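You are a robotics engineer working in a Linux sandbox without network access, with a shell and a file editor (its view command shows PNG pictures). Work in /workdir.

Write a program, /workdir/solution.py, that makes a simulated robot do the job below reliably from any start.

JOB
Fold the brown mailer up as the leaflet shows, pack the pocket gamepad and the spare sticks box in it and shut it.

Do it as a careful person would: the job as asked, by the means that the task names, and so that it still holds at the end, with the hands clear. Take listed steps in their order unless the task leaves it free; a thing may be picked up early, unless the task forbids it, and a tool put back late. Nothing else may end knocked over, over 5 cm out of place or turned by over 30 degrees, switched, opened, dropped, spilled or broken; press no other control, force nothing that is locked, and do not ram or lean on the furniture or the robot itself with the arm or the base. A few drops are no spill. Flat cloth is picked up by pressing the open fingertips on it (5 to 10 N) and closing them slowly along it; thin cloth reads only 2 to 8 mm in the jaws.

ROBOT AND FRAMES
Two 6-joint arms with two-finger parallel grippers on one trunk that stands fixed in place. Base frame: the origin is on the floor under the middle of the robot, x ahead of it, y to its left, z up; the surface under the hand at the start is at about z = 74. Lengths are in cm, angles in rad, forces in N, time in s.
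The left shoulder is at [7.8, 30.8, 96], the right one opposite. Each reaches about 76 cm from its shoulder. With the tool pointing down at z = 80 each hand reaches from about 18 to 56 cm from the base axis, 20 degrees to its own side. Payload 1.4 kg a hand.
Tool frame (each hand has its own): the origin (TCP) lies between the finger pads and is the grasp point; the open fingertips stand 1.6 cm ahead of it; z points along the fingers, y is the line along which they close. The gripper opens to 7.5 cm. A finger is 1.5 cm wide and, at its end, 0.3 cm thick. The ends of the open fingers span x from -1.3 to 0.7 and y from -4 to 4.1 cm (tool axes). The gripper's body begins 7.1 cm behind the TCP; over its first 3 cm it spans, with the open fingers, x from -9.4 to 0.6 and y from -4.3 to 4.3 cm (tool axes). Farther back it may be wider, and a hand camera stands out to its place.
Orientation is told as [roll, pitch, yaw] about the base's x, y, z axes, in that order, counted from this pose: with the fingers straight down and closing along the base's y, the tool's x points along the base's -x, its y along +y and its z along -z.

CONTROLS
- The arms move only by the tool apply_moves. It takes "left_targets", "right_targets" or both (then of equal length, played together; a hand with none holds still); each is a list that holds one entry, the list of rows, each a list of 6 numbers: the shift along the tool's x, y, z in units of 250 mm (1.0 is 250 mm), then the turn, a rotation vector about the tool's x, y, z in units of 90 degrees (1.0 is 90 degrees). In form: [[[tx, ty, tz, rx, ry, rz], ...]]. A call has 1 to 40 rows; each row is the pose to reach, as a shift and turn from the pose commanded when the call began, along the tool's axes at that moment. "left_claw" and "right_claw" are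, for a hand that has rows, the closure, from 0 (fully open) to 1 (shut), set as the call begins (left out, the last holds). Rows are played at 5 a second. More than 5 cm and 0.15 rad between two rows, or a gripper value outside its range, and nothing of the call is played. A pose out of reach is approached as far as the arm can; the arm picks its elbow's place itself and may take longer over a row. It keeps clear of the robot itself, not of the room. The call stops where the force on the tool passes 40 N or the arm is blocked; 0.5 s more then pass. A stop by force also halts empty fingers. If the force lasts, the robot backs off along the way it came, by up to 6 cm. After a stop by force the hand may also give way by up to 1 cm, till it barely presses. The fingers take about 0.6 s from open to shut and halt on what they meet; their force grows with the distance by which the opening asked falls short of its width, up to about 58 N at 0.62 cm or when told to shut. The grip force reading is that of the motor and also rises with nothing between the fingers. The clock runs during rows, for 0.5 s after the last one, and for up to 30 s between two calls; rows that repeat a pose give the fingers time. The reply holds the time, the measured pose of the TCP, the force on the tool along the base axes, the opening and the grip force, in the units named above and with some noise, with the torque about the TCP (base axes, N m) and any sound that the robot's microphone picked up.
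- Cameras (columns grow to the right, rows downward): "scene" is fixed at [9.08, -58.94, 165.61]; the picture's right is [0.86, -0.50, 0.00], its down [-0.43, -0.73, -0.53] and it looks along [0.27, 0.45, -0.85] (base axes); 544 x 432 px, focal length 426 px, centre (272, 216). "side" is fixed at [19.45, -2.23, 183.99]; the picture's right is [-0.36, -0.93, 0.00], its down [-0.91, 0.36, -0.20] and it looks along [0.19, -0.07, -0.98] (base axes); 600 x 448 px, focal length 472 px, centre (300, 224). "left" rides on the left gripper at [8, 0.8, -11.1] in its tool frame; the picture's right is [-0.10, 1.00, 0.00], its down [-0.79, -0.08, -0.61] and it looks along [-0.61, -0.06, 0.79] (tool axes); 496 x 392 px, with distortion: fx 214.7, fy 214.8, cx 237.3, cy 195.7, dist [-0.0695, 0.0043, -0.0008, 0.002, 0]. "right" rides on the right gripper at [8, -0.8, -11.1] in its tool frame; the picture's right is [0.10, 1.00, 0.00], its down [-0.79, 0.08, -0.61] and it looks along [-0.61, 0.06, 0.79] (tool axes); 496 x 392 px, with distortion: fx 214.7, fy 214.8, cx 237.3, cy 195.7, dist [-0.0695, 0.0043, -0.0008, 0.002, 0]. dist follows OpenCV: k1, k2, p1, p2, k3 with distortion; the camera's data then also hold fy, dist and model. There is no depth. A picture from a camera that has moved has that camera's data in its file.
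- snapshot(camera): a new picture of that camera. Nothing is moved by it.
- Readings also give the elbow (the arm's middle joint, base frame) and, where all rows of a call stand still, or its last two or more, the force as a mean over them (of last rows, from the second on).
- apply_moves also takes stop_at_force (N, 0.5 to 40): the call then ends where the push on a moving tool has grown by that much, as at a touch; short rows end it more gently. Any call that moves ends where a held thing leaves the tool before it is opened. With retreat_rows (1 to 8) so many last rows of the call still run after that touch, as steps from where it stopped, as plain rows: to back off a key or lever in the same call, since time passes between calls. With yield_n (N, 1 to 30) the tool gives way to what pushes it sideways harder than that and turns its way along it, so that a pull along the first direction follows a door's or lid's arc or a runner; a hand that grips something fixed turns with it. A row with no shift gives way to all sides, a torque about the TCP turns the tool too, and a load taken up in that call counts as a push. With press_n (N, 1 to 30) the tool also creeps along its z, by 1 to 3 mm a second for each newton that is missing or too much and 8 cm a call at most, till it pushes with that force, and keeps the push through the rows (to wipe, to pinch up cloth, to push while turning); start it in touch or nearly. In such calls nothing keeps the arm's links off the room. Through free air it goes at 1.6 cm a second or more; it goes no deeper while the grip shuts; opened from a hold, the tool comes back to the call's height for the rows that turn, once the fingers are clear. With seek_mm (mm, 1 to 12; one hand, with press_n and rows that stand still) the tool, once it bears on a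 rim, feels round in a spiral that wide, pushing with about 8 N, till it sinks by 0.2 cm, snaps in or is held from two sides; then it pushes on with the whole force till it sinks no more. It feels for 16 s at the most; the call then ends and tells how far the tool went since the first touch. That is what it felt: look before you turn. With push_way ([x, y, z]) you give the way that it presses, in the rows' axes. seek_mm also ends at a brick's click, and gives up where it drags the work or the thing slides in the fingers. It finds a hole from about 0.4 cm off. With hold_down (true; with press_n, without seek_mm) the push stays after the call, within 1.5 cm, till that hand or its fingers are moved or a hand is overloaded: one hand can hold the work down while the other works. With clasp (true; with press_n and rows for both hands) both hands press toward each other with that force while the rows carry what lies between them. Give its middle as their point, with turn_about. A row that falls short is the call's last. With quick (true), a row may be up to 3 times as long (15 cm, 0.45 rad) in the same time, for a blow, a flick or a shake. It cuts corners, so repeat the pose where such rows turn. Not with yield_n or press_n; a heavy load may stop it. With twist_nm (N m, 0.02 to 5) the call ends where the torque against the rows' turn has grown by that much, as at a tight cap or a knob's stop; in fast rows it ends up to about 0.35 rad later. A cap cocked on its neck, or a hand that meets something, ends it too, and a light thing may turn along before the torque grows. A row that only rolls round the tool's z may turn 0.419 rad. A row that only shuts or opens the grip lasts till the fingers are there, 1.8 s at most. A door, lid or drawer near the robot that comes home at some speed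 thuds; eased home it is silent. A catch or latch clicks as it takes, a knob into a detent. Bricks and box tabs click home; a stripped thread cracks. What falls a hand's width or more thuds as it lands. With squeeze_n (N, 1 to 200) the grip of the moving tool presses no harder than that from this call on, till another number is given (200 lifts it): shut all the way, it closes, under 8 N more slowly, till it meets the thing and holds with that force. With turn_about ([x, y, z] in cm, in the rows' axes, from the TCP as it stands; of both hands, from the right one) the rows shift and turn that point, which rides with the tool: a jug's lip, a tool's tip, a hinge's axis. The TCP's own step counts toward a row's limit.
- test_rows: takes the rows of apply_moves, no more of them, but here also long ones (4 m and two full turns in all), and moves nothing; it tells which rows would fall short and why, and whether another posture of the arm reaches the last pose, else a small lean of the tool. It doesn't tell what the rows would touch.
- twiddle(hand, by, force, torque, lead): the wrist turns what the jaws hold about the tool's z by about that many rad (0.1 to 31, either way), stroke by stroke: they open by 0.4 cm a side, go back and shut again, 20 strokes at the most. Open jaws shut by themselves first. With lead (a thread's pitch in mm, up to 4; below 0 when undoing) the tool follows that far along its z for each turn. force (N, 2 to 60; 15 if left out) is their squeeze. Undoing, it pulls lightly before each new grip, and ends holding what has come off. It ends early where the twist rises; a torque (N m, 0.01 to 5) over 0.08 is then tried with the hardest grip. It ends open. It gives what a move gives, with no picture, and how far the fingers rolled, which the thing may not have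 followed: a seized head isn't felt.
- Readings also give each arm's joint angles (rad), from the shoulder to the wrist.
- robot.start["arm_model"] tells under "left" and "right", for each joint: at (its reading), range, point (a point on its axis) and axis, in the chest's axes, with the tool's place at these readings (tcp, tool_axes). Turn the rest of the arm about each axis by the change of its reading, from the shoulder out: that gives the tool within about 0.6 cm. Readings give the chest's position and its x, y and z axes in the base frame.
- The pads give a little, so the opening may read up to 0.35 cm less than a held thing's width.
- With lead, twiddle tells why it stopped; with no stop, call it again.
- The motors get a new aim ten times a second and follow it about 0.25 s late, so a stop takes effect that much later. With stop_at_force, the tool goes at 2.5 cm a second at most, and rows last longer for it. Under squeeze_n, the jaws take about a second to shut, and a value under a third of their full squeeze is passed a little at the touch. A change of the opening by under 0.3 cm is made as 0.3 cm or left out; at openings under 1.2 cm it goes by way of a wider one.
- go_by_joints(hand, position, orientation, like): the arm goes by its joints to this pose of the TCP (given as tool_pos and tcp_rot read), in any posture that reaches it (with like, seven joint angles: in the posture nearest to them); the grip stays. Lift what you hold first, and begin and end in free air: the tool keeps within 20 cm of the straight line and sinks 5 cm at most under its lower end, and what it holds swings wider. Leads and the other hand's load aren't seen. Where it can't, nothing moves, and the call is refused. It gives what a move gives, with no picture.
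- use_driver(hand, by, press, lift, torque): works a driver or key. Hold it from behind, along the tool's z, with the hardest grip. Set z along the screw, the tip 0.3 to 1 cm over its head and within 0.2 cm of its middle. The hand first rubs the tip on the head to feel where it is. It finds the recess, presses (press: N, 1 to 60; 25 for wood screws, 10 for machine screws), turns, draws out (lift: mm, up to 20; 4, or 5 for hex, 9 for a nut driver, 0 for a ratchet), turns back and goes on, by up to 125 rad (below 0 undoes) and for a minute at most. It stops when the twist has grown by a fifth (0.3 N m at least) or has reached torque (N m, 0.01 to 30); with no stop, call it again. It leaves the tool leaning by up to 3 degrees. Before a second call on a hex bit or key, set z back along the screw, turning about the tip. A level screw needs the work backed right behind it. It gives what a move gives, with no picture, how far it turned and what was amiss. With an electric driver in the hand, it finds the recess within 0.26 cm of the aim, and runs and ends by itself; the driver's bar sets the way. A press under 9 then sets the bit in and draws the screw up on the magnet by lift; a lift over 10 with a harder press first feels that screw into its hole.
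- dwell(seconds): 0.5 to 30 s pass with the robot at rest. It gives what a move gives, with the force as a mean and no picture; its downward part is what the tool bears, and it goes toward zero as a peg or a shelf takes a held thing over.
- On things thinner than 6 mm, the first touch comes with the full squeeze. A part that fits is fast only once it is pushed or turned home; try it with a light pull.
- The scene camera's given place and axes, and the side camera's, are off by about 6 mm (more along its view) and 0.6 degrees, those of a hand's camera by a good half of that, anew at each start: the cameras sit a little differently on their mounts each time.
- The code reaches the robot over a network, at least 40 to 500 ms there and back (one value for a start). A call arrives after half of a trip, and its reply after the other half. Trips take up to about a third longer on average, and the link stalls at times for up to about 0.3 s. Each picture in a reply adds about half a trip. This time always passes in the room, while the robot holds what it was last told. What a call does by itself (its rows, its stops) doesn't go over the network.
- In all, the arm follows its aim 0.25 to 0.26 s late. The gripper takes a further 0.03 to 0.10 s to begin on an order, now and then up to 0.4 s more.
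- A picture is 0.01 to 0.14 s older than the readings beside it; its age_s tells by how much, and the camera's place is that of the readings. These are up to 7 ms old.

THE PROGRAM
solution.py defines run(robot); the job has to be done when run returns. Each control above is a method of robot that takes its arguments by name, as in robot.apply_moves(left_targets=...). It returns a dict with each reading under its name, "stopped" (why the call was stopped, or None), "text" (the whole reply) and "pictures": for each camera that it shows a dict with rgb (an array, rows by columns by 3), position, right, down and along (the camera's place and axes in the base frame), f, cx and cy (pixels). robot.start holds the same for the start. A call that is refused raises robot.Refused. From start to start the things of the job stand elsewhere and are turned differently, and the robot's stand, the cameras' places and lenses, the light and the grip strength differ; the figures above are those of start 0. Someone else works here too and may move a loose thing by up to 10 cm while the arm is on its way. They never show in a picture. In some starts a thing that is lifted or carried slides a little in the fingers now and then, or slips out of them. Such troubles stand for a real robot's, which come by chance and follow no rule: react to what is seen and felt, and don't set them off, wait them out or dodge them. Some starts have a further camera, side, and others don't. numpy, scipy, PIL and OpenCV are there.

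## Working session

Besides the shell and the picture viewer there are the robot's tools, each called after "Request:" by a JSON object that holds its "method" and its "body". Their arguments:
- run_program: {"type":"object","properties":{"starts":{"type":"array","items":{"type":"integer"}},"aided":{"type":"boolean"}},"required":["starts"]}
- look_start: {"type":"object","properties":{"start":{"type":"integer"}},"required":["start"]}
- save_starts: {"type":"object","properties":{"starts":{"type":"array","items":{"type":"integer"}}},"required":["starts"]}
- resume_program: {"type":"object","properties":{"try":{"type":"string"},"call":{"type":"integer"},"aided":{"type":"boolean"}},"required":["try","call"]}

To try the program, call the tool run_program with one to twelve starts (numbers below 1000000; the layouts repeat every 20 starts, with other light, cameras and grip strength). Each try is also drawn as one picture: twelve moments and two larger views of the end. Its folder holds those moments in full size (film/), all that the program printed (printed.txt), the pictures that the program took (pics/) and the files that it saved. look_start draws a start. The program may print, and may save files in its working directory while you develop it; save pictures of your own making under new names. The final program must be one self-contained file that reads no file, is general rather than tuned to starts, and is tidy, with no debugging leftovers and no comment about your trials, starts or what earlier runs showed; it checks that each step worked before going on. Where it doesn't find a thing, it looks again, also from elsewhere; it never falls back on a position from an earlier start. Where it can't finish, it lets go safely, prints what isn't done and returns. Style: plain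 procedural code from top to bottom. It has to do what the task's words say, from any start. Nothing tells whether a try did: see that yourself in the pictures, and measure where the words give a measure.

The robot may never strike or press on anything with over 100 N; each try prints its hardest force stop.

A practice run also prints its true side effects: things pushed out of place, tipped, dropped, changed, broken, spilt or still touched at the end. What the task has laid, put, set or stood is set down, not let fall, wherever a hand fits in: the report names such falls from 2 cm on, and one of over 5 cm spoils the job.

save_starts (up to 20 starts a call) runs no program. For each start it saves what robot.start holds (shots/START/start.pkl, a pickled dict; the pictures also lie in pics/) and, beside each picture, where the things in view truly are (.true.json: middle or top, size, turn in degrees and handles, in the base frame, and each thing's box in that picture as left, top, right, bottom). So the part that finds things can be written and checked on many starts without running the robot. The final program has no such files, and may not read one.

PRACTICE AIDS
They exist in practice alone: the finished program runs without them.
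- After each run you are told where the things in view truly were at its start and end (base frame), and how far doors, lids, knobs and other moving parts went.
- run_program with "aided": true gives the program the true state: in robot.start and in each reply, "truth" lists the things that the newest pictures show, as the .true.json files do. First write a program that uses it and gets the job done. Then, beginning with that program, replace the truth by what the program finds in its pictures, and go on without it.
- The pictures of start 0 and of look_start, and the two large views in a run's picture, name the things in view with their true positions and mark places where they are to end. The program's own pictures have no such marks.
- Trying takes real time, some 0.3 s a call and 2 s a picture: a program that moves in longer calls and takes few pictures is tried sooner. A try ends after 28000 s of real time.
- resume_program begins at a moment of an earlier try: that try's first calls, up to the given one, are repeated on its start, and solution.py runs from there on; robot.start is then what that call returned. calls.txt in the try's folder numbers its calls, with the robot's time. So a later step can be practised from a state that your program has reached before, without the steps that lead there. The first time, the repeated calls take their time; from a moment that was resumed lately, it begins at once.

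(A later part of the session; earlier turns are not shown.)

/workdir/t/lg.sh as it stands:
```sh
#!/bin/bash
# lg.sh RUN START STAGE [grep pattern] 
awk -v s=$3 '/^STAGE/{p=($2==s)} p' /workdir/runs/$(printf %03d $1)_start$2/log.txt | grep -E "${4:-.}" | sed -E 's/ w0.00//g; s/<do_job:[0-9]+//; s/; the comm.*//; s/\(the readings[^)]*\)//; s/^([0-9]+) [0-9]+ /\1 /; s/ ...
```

```bash
cd /workdir && W=170 t/lg.sh 74 36 16 | head -12; for p in "25 10" "22 10" "35 11" "22 17"; do echo == $p; W=170 t/lg.sh 74 $p " (fold_ear|fold_wing|hold):|LOOK|TRY|NEST" | sed -E 's/<fold_ears:[0-9]+//; s/fold_//' | awk '/TRY 2/{exit} {print}' | head -24; done
```

```text
STAGE 16 pack the sticks box call 338
 THING sticks box [60, 61] near=True floor=2.0 -> None true (58.4,-20.0,75.0,-87.0,.0)
 TRY 1
 THING sticks box [60, 61] near=False floor=0.0 -> None true (58.4,-20.0,75.0,-87.0,.0)
339 travel:719<locate:801 | l(9.6,25.8,14.8) off(-.2,.1,-.2) F(-7,1,-2) w5.61 r(9.1,-25.3,14.9) off(-.1,0,-.1) F(-7,-1,-2) w3.04 
 THING sticks box [62, 63] near=False floor=0.0 -> (58.4,-20.0,92.3) true (58.4,-20.0,75.0,-87.0,.0)
343 travel:719<take:829 | l(-1.2,22.1,15.1) off(.1,.1,.1) F(4,0,1) w5.61 
344 take:832<put_in:895 | r(19.4,-22.9,7.5) off(.2,.2,.0) F(-9,-3,0) w7.49 
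345 take:834<put_in:895 | r(18.7,-23.1,3.8) off(-.5,.0,-.6) F(3,1,0) w7.49 
 THING sticks box [64] near=True floor=0.0 -> (59.0,-19.7,92.3) true (58.4,-20.0,75.0,-87.0,.0)
349 let_go:744<withdraw:1286 | r(18.4,-23.2,4.4) off(-.4,0,-.0) F(-1,-1,0) w7.49 
351 travel:719<look:785 | l(-1.3,22.1,15.1) off(.0,.0,.1) F(1,0,-1) w5.61 r(-1.7,-22.9,15.0) off(.0,.0,.0) F(3,0,1) w7.49 
== 25 10
 TRY 1
203 hold:1069 | l(6.3,7.5,11.5) off(-.2,-.3,.1) F(-2,1,2) w7.49 
204 hold:1071 | l(6.5,7.9,11.3) off(-.1,.1,-.2) F(-3,0,0) w1.98 
205 hold:1072 BOX(38.9,-3.7,2.0,.0) err(.4,0,-1.1) | l(6.5,8.1,11.2) off(0,.3,-.2) F(-4,0,-0) w0.23 
206 hold:1075 back=85 | l(5.6,8.1,11.3) off(.1,.3,-.2) F(3,-1,6) w0.23 
 LOOK [40] share 0.99 box (39.0,-3.7,1.5) err (.24,.04,-.52) back=89/85 front=78/84
211 ear:1102 | r(8.4,-13.4,2.5) off(-.1,.2,.1) F(0,0,1) 
212 ear:1104 backR=152 | r(3.6,-6.3,2.5) off(.2,-.1,.1) F(0,-1,2) 
213 ear:1105 backR=86 | r(-1.9,-19.5,7.0) off(.1,-.5,0) F(-1,0,-2) 
215 ear:1102 | r(-9.1,-13.0,2.3) off(-.2,-.1,-.1) F(0,-1,-1) 
216 ear:1104 front=77 frontR=147 | r(-3.7,-6.2,2.3) off(-.2,0,-.1) F(2,0,-1) 
217 ear:1105 frontR=83 | r(-1.8,-18.9,6.9) off(.2,.1,-.1) F(-1,1,-2) 
 LOOK [41] share 0.98 box (38.8,-3.8,1.5) err (-.00,-.18,.48) back=90/85 backR=87/86 front=76/77 frontR=2/83
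== 22 10
 TRY 1
208 hold:1069 | l(7.2,7.8,11.5) off(.0,0,.1) F(0,1,1) w7.49 
209 hold:1071 | l(6.8,7.8,10.9) off(-.4,0,-.4) F(-1,0,1) w2.01 
210 hold:1072 BOX(37.9,3.1,1.0,.0) err(.4,.2,-.4) | l(6.8,7.8,10.9) off(-.4,0,-.4) F(0,1,0) w0.23 
211 hold:1075 back=88 | l(5.3,7.9,11.1) off(-.2,.1,-.4) F(4,0,6) w0.23 
 LOOK [46] share 0.98 box (37.8,3.2,1.5) err (-.03,.13,.53) back=89/88 front=79/83
216 ear:1102 | r(8.1,-13.6,2.3) off(-.3,0,-.1) F(1,-1,1) 
217 ear:1104 backR=153 | r(3.8,-6.3,2.4) off(.3,-.1,0) F(-1,-2,1) 
218 ear:1105 backR=87 | r(-1.7,-18.9,7.2) off(.3,.1,.2) F(1,1,-1) 
220 ear:1102 | r(-9.0,-13.0,2.5) off(-.1,-.1,.1) F(-1,-2,2) 
221 ear:1104 BOX(37.6,3.3,1.0,.0) err(.2,-.1,.5) front=76 frontR=142 | r(-3.5,-6.6,2.1) off(.0,-.4,-.3) F(0,-3,1) 
222 ear:1105 frontR=80 | r(-1.8,-19.2,6.8) off(.2,-.2,-.2) F(-2,1,-1) 
 LOOK [47] share 0.98 box (37.5,3.3,1.3) err (-.07,-.01,.32) back=89/87 backR=88/87 front=76/76 frontR=27/80
== 35 11
 TRY 1
 LOOK [50, 51] share 0.99 box (38.2,-4.3,.2) err (-.04,-.01,.15) back=83/81 front=76/77
252 hold:1069 | r(6.7,-7.9,11.2) off(-.2,-.1,-.2) F(0,0,1) w7.48 
253 hold:1071 | r(6.8,-7.8,11.4) off(-.1,0,-.0) F(-2,0,-0) w1.99 
254 hold:1072 | r(6.8,-7.8,11.4) off(-.1,.0,0) F(-1,0,0) w0.23 
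255 hold:1075 back=86 | r(5.6,-7.7,11.5) off(.1,.1,.0) F(5,0,5) w0.23 
 LOOK [52] share 0.99 box (37.9,-4.3,-.4) err (.11,-.01,.58) back=90/86 front=75/77
260 ear:1102 | l(8.2,13.3,2.3) off(-.3,-.2,-.1) F(0,1,1) 
261 ear:1104 BOX(37.7,-4.3,.0,.0) err(.2,0,-.4) backL=153 | l(3.6,6.4,2.2) off(.1,.2,-.2) F(-1,2,2) 
262 ear:1105 backL=87 | l(-2.0,19.1,7.3) off(0,.1,.3) F(1,-1,-2) 
264 ear:1102 | l(-8.8,13.0,2.2) off(.1,.1,-.2) F(-1,2,2) 
265 ear:1104 frontL=154 | l(-4.0,6.1,2.4) off(-.5,-.1,.0) F(-1,2,1) 
266 ear:1105 frontL=87 | l(-2.1,19.2,7.2) off(-.1,.2,.2) F(2,-1,-2) 
 LOOK [53] share 0.99 box (37.9,-4.4,.2) err (.15,-.07,.15) back=90/86 backL=87/87 front=75/76 frontL=29/87
== 22 17
 TRY 1
374 hold:1069<wing:1206 | l(-5.9,5.2,5.0) off(-.2,-.1,-.1) F(-1,2,2) w3.50 
375 hold:1071<wing:1206 | l(-5.6,5.4,5.0) off(.1,.1,-.1) F(-2,0,1) w1.98 
376 hold:1072<wing:1206 BOX(39.3,3.2,4.0,1.0) err(-.4,.0,-1.3) STI(40.6,2.0,77.1,-87.0,3.0) front=89 | l(-5.6,5.4,5.0) off(.1,.1,-.1) F(-1,-1,2) w0.27 
377 hold:1075<wing:1206 | l(-5.7,5.2,5.0) off(0,-.1,-.1) F(0,-3,12) w0.27 
 LOOK [66] share 0.97 box (39.4,3.6,5.5) err (.11,.39,1.49) lid=1/1
382 wing:1210 | r(6.1,-11.5,13.1) off(-.3,.1,.1) F(6,-1,1) w5.09 
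383 wing:1211 GAM(40.5,3.8,75.2,93.0,.0) lid=-5 | r(6.0,-11.5,13.0) off(-.3,.0,0) F(4,0,0) w0.23 
384 wing:1212 wingR=126 | r(4.1,-7.4,13.2) off(.2,-.5,-.1) F(-2,-5,-1) w0.23 
385 wing:1213 wingR=78 | r(3.5,-9.4,13.3) off(0,-.1,.0) F(2,2,-2) w0.23 
388 wing:1215 | r(3.1,-16.5,17.2) off(0,-.0,-.1) F(-4,1,-1) w2.51 
390 wing:1217 innerR=98 | r(4.8,-11.4,13.0) off(-.1,.1,-.1) F(3,-1,0) w5.02 
391 wing:1219 wingR=116 | r(4.5,-7.7,12.8) off(-.2,-.6,-.4) F(4,-2,0) w5.02 
392 wing:1220 lid=-2 wingR=130 | r(4.2,-6.7,12.7) off(-.3,-.7,-.5) F(3,-2,-1) w3.50 
393 wing:1221 BOX(39.4,3.5,5.0,.0) err(.0,.1,.5) wingR=165 | r(5.5,-5.6,12.6) off(-.1,-.9,-.4) F(-3,-3,1) w1.22 
394 wing:1222 wingR=119 | r(4.7,-7.4,12.9) off(-.1,-.3,-.2) F(3,1,-1) w4.45 
395 wing:1223 wingR=91 | r(5.0,-14.4,15.0) off(.0,.0,-.1) F(-5,2,0) w4.45 
 LOOK [67] share 0.97 box (39.5,3.6,6.1) err (.14,.15,1.06) lid=-2/-2 wingR=76/91
```

```bash
cd /workdir; cp -r src old/src_v7; wc -l src/*.py; cat mk.sh; cat src/arm.py
```

```text
  311 src/arm.py
  194 src/dbg.py
    1 src/empty.py
  705 src/job.py
   78 src/model.py
    3 src/saved.py
  287 src/see.py
 1579 total
#!/bin/bash
# mk.sh final | mk.sh SHADOW STOP [extra files]
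cd /workdir
if [ "$1" = final ]; then cat src/arm.py src/model.py src/see.py src/job.py > solution.py
else
sh=$1; st=$2; shift; shift
(cat src/arm.py src/model.py src/see.py src/job.py src/dbg.py src/saved.py; echo "SHADOW, STOP = $sh, $st"; for f in "$@"; do cat $f; done) > solution.py
fi
python3 -m py_compile solution.py; date
import contextlib
import re
import numpy as np
import cv2
from scipy.spatial.transform import Rotation

HANDS = ("left", "right")
SIDE = {"left": 1, "right": -1}
DOWN = np.diag([-1.0, 1.0, -1.0])
TIP = np.array([0.0, 0.0, 1.6])
JOINTS = [0, 1, 3, 4, 5, 6]
STIFFNESS = np.array([60.0, 62, 60, 10, 10, 9])
TABLE = 74.0
S = {}


class Failed(Exception):
    """A step went wrong, and may be tried again."""


class GiveUp(Exception):
    """The job can't be finished."""


def expm(v):
    return cv2.Rodrigues(np.asarray(v, float))[0]


def rotvec(R):
    return Rotation.from_matrix(R).as_rotvec()


def rot(axis, deg):
    return expm(np.eye(3)["xyz".index(axis)] * np.radians(deg))


def pose(p=(0, 0, 0), R=np.eye(3)):
    T = np.eye(4)
    T[:3, :3] = R
    T[:3, 3] = p
    return T


def inv(T):
    return pose(-T[:3, :3].T @ T[:3, 3], T[:3, :3].T)


def carry(T, pts):
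    return np.asarray(pts, float) @ T[:3, :3].T + T[:3, 3]


def square(R):
    u, _, vt = np.linalg.svd(R)
    return u @ vt


def read_pose(r, hand):
    return pose(r[hand + "_tool_pos"], Rotation.from_euler("xyz", r[hand + "_tcp_rot"]).as_matrix() @ DOWN)


def fk(hand, q):
    """Tool pose, joint points and joint axes of the ideal arm."""
    m = S["arm"][hand]
    T = pose(S["chest"])
    pts, axes = [], []
    for k in range(6):
        p, a = m["point"][k], m["axis"][k]
        pts.append(T[:3, :3] @ p + T[:3, 3])
        axes.append(T[:3, :3] @ a)
        R = expm(a * (q[k] - m["at"][k]))
        T = T @ pose(p - R @ p, R)
    return T @ m["tool"], np.array(pts), np.array(axes)


def ik(hand, goal, q0=None, spare=0.0):
    """Joint angles of the ideal arm for a tool pose, and how far they miss it. spare is kept from each joint's ends. Where
    the pose can't be had, the fingertips get there and the hand leans otherwise, which up to 17 degrees is no miss."""
    low, high = S["arm"][hand]["range"].T + np.radians(spare) * np.array([[1], [-1]])
    if q0 is None:
        w = carry(goal, [-4.4, 0, -16.6]) - S["chest"] - S["arm"][hand]["point"][0]
        q0 = [-SIDE[hand] * np.arctan2(w[1], w[0]), 0.6, 1.7, 0.5, 1.57, 0.0]
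    q = np.clip(q0, low, high)
    for _ in range(60):
        T, pts, axes = fk(hand, q)
        tip = carry(T, TIP)
        e = np.r_[carry(goal, TIP) - tip, 4 * rotvec(goal[:3, :3] @ T[:3, :3].T)]
        J = np.vstack([np.cross(axes, tip - pts).T, 4 * axes.T])
        for _ in range(2):
            d = np.linalg.solve(J.T @ J + 0.3 * np.eye(6), J.T @ e)
            J[:, ((q <= low) & (d < 0)) | ((q >= high) & (d > 0))] = 0
        if np.abs(d).max() < 1e-4:
            break
        q = np.clip(q + d * min(1, 0.4 / np.abs(d).max()), low, high)
    return q, np.linalg.norm(e[:3]) + 3 * max(0, np.linalg.norm(e[3:]) - 1.2)


def weight_torques(hand, q):
    T, p, a = fk(hand, q)
    places = np.array([p[0], (p[1] + p[2]) / 2, (p[2] + p[3]) / 2, (p[3] + p[4]) / 2, carry(T, [-4.4, 0, -15]), carry(T, [-3.5, 0, -9])])
    kg = np.array([0, 1.4, 1.0, 0.45, 0.4, 0.65])
    levers = np.array([kg[j:] @ (places[j:] - p[j]) for j in range(6)]) / 100
    return np.sum(a * np.cross(levers, [0, 0, -9.81]), 1)


# An arm's errors: joint offsets, sag per N m, backlash (all in degrees), shift and turn of its foot, turn of its camera.
ERROR_MEAN = np.r_[np.zeros(6), 0, 0.05, 0.08, 0.5, 0.6, 0.1, 0.17, 0.06, 0.03, 0.01, 0.05, 0.02, 0, 0, 0, 0, -0.8, np.zeros(7)]
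ERROR_SPREAD = np.r_[0.5, 0.6, 0.7, 3, 3, 3, 0.01, 0.05, 0.08, 0.12, 0.25, 0.1, [0.04] * 6, [2.0] * 3, [0.4] * 3, [0.4] * 3, [0.05] * 3]


def joint_errors(hand, q, lean, p):
    return np.radians(p[:6] + p[6:12] * weight_torques(hand, q) + p[12:18] * lean)


def foot_error(p):
    at = np.array([30.0, 0, 75])
    R = expm(np.radians(p[21:24]))
    return pose(at + p[18:21] - R @ at, R)


def true_pose(hand, q, lean=0.0, p=None):
    """Where the tool truly is at these joint readings; lean is the side of the backlash that each joint is on."""
    p = S["errors"][hand] if p is None else p
    return foot_error(p) @ fk(hand, q + joint_errors(hand, q, lean, p))[0]


def joints_for(hand, T, q0=None):
    """The joint readings at which the tool truly is at T."""
    p = S["errors"][hand]
    q, miss = ik(hand, inv(foot_error(p)) @ T, q0, np.array([3, 3, 22, 11, 7, 7]))
    return q - joint_errors(hand, q, 0.0, p), miss


def joints(hand):
    return np.array(S["reply"][hand + "_joint angles"])[JOINTS]


def leaning(hand):
    return np.clip((joints(hand) - S["told"][hand]) / np.radians(0.2), -1, 1)


def where(hand):
    """The tool's true pose now. What bends the motors beyond their friction also bends the links."""
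    q = joints(hand)
    bent = q - S["told"][hand]
    load = STIFFNESS * (bent - np.clip(bent, -S["drag"][hand], S["drag"][hand]))
    return true_pose(hand, q + np.radians(S["errors"][hand][6:12]) * load, leaning(hand))


def begin(robot):
    r = robot.start
    S.update(robot=robot, chest=np.array(r["chest position"]), reply=r, arm={}, errors={}, told={}, aim={}, goal={}, way={}, drag={},
             trim={}, mount={}, tint={h: (-0.42, 125.0) for h in HANDS}, angles=dict.fromkeys(PANELS, 0.0), box=np.array([34.0, 0, 0]),
             adrift=set(), clicks=0, pressed=None, loaded=False, place=None, holder=None, held_by=None, taken=None)
    for h in HANDS:
        m = r["arm_model"][h]
        axes = np.array(m["axis"])[JOINTS]
        S["arm"][h] = dict(at=np.array(m["at"])[JOINTS], point=np.array(m["point"])[JOINTS], range=np.array(m["range"])[JOINTS],
                           axis=axes / np.linalg.norm(axes, axis=1)[:, None], tool=pose(m["tcp"], square(np.array(m["tool_axes"]).T)))
        S["errors"][h] = ERROR_MEAN.copy()
        S["drag"][h] = np.radians([0.22, 0.85, 0.55, 0.55, 0.42, 0.36])
        start_from_here(h)


def spot(tip, yaw=0, lean=(0, 0), push=(0, 0, 0), step=2.5, finger=0, side=1, frame=None):
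    """A waypoint: the place of the fingertips, the hand's turn and its lean toward x and y (degrees), the force that it is to
    push with, and the cm a row on the way there. With finger, the place is that of a point so far along the tool's y. It is
    given in a frame (x, y, yaw) on the table, by default the mailer's; side -1 mirrors it."""
    x, y, turn = S["box"] if frame is None else frame
    w = np.r_[tip, yaw, lean, push, step, finger] * [1, side, 1, side, 1, side, 1, side, 1, 1, side]
    for k in (0, 4, 6):
        w[k:k + 2] = rot("z", turn)[:2, :2] @ w[k:k + 2]
    return w + np.r_[x, y, TABLE, turn, np.zeros(7)]


def attitude(yaw, lean):
    return expm(np.radians([-lean[1], lean[0], 0])) @ rot("z", yaw) @ DOWN


def tool(w):
    R = attitude(w[3], w[4:6])
    return pose(w[:3] - R @ (TIP + [0, w[10], 0]), R)


def turn_and_lean(R):
    tilt = np.cross([0, 0, 1], -R[:, 2])
    tilt *= np.arccos(np.clip(-R[2, 2], -1, 1)) / (np.linalg.norm(tilt) + 1e-9)
    return np.degrees(rotvec(expm(-tilt) @ R @ DOWN)[2]), np.degrees([tilt[1], -tilt[0]])


def start_from_here(hand):
    """After a stop the robot counts its rows from about where the hand is; only a jump makes that place exactly known again."""
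    S["adrift"].add(hand)
    S["told"][hand] = S["aim"][hand] = joints(hand)
    S["way"][hand] = np.zeros(6)
    S["trim"][hand] = np.zeros(3)
    T = where(hand)
    yaw, lean = turn_and_lean(T[:3, :3])
    S["goal"][hand] = np.r_[carry(T, TIP), yaw, lean, 0, 0, 0, 2.5, 0]


def jump(hand, w):
    """Go through free air to a waypoint, by the joints."""
    q, miss = joints_for(hand, tool(w))
    if miss > 0.3:
        raise Failed("the %s hand can't reach %s" % (hand, w[:3].round()))
    N = fk(hand, q)[0]
    S["reply"] = S["robot"].go_by_joints(
        hand=hand, position=N[:3, 3].tolist(), like=np.insert(q, 2, 0).tolist(),
        orientation=Rotation.from_matrix(N[:3, :3] @ DOWN).as_euler("xyz").tolist())
    S["adrift"].discard(hand)
    S["told"][hand] = S["aim"][hand] = q
    S["way"][hand] = np.zeros(6)
    S["trim"][hand] = np.zeros(3)
    S["goal"][hand] = w


def send(rows, claws, **options):
    """Play rows of joint angles, the same number for each hand. Tells why, if they were cut short."""
    rows = {h: [S["told"][h]] + list(qs) for h, qs in rows.items()}
    total = 0
    while total < len(next(iter(rows.values()))) - 1:
        steps = [inv(fk(h, qs[total])[0]) @ fk(h, qs[total + 1])[0] for h, qs in rows.items()]
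        swing = max(np.abs(qs[total + 1] - qs[total]).max() for qs in rows.values())
        if swing > 0.2 or any(np.linalg.norm(D[:3, 3]) > 4.9 or np.linalg.norm(rotvec(D[:3, :3])) > 0.147 for D in steps):
            for qs in rows.values():
                qs.insert(total + 1, (qs[total] + qs[total + 1]) / 2)
        else:
            total += 1
    for first in range(0, total, 40):
        args = dict(options)
        for h, qs in rows.items():
            back = inv(fk(h, qs[first])[0])
            steps = [back @ fk(h, q)[0] for q in qs[first + 1:first + 41]]
            args[h + "_targets"] = [[np.r_[D[:3, 3] / 25, rotvec(D[:3, :3]) / (np.pi / 2)].tolist() for D in steps]]
            if h in claws and first == 0:
                args[h + "_claw"] = float(claws[h])
        S["reply"] = S["robot"].apply_moves(**args)
        S["clicks"] += S["reply"]["text"].count("click")
        if S["reply"]["stopped"]:
            for h in HANDS:
                start_from_here(h)
            return S["reply"]["stopped"]
        short = re.search(r"out of reach.*?row (\d+).*", S["reply"]["text"])
        for h, qs in rows.items():
            k = first + int(short[1]) if short else min(first + 40, total)
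            S["told"][h] = (qs[k - 1] + qs[k]) / 2 if short else qs[k]
        if short:
            return short[0]


def move(paths, claws={}, rest=0, again=2, **options):
    """Take each hand through its list of waypoints. The joints are soft, so each is told more than it should do: by what
    the push will bend it, and by its friction. Card that slides off a finger stops a move, which then goes on again."""
    count = max(len(p) for p in paths.values())
    ways = {h: [S["goal"][h]] + list(p) + [p[-1]] * (count - len(p)) for h, p in paths.items()}
    rows = {h: [] for h in paths}
    aims, senses = dict(S["aim"]), dict(S["way"])
    for i in range(count):
        parts = 1
        for w in ways.values():
            d = w[i + 1] - w[i]
            parts = max(parts, np.linalg.norm(d[:3]) / w[i + 1][9], np.linalg.norm(d[3:6]) / 7.5, np.linalg.norm(d[6:9]) / 4)
        for h, w in ways.items():
            for t in np.linspace(0, 1, int(np.ceil(parts - 0.05)) + 1)[1:]:
                goal = w[i] + t * (w[i + 1] - w[i])
                q, miss = joints_for(h, pose(S["trim"][h]) @ tool(goal), aims[h])
                if miss > 2:
                    raise Failed("the %s hand can't reach %s" % (h, goal[:3].round()))
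                T, points, axes = fk(h, q)
                torques = np.cross(axes, carry(T, TIP + [0, goal[10], 0]) - points) @ goal[6:9] / 100
                q = q + torques * (1 / STIFFNESS + np.radians(S["errors"][h][6:12]))
                aims[h], senses[h] = q, np.clip(senses[h] + (q - aims[h]) / np.radians(0.08), -1, 1)
                q = q + senses[h] * (S["drag"][h] + np.radians(S["errors"][h][12:18]))
                rows[h].append(np.clip(q, *(S["arm"][h]["range"].T + [[0.01], [-0.01]])))
    goals = {**S["goal"], **{h: w[-1] for h, w in ways.items()}}
    S.update(aim=aims, way=senses, goal=dict(goals))
    why = send({h: qs + [qs[-1]] * rest for h, qs in rows.items()}, claws, **options)
    if why and again and "left the tool" in why:
        move({h: [w] for h, w in goals.items()}, claws, rest, again - 1, **options)
    elif why:
        raise Failed(why)


def tip_at(hand):
    """Where the point between the fingertips truly is, in the mailer's frame."""
    return carry(inv(flat_pose(*S["box"])) @ where(hand), TIP + [0, S["goal"][hand][10], 0])


def flat_pose(x, y, yaw):
    return pose([x, y, TABLE], rot("z", yaw))


def off_goal(hand):
    return carry(where(hand), TIP + [0, S["goal"][hand][10], 0]) - S["goal"][hand][:3]


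def trim(hand, axes=(1, 1, 1)):
    """Make up, from now on, for what the free hand falls short of its goal."""
    S["trim"][hand] = np.clip(S["trim"][hand] - off_goal(hand) * axes, -0.8, 0.8)


def claw(width):
    return float(np.clip(1 - width / 7.5, 0, 1))


def opening(hand):
    return S["reply"][hand + "_opening"]


def dirs(deg):
    return np.cos(np.radians(deg)), np.sin(np.radians(deg))
```

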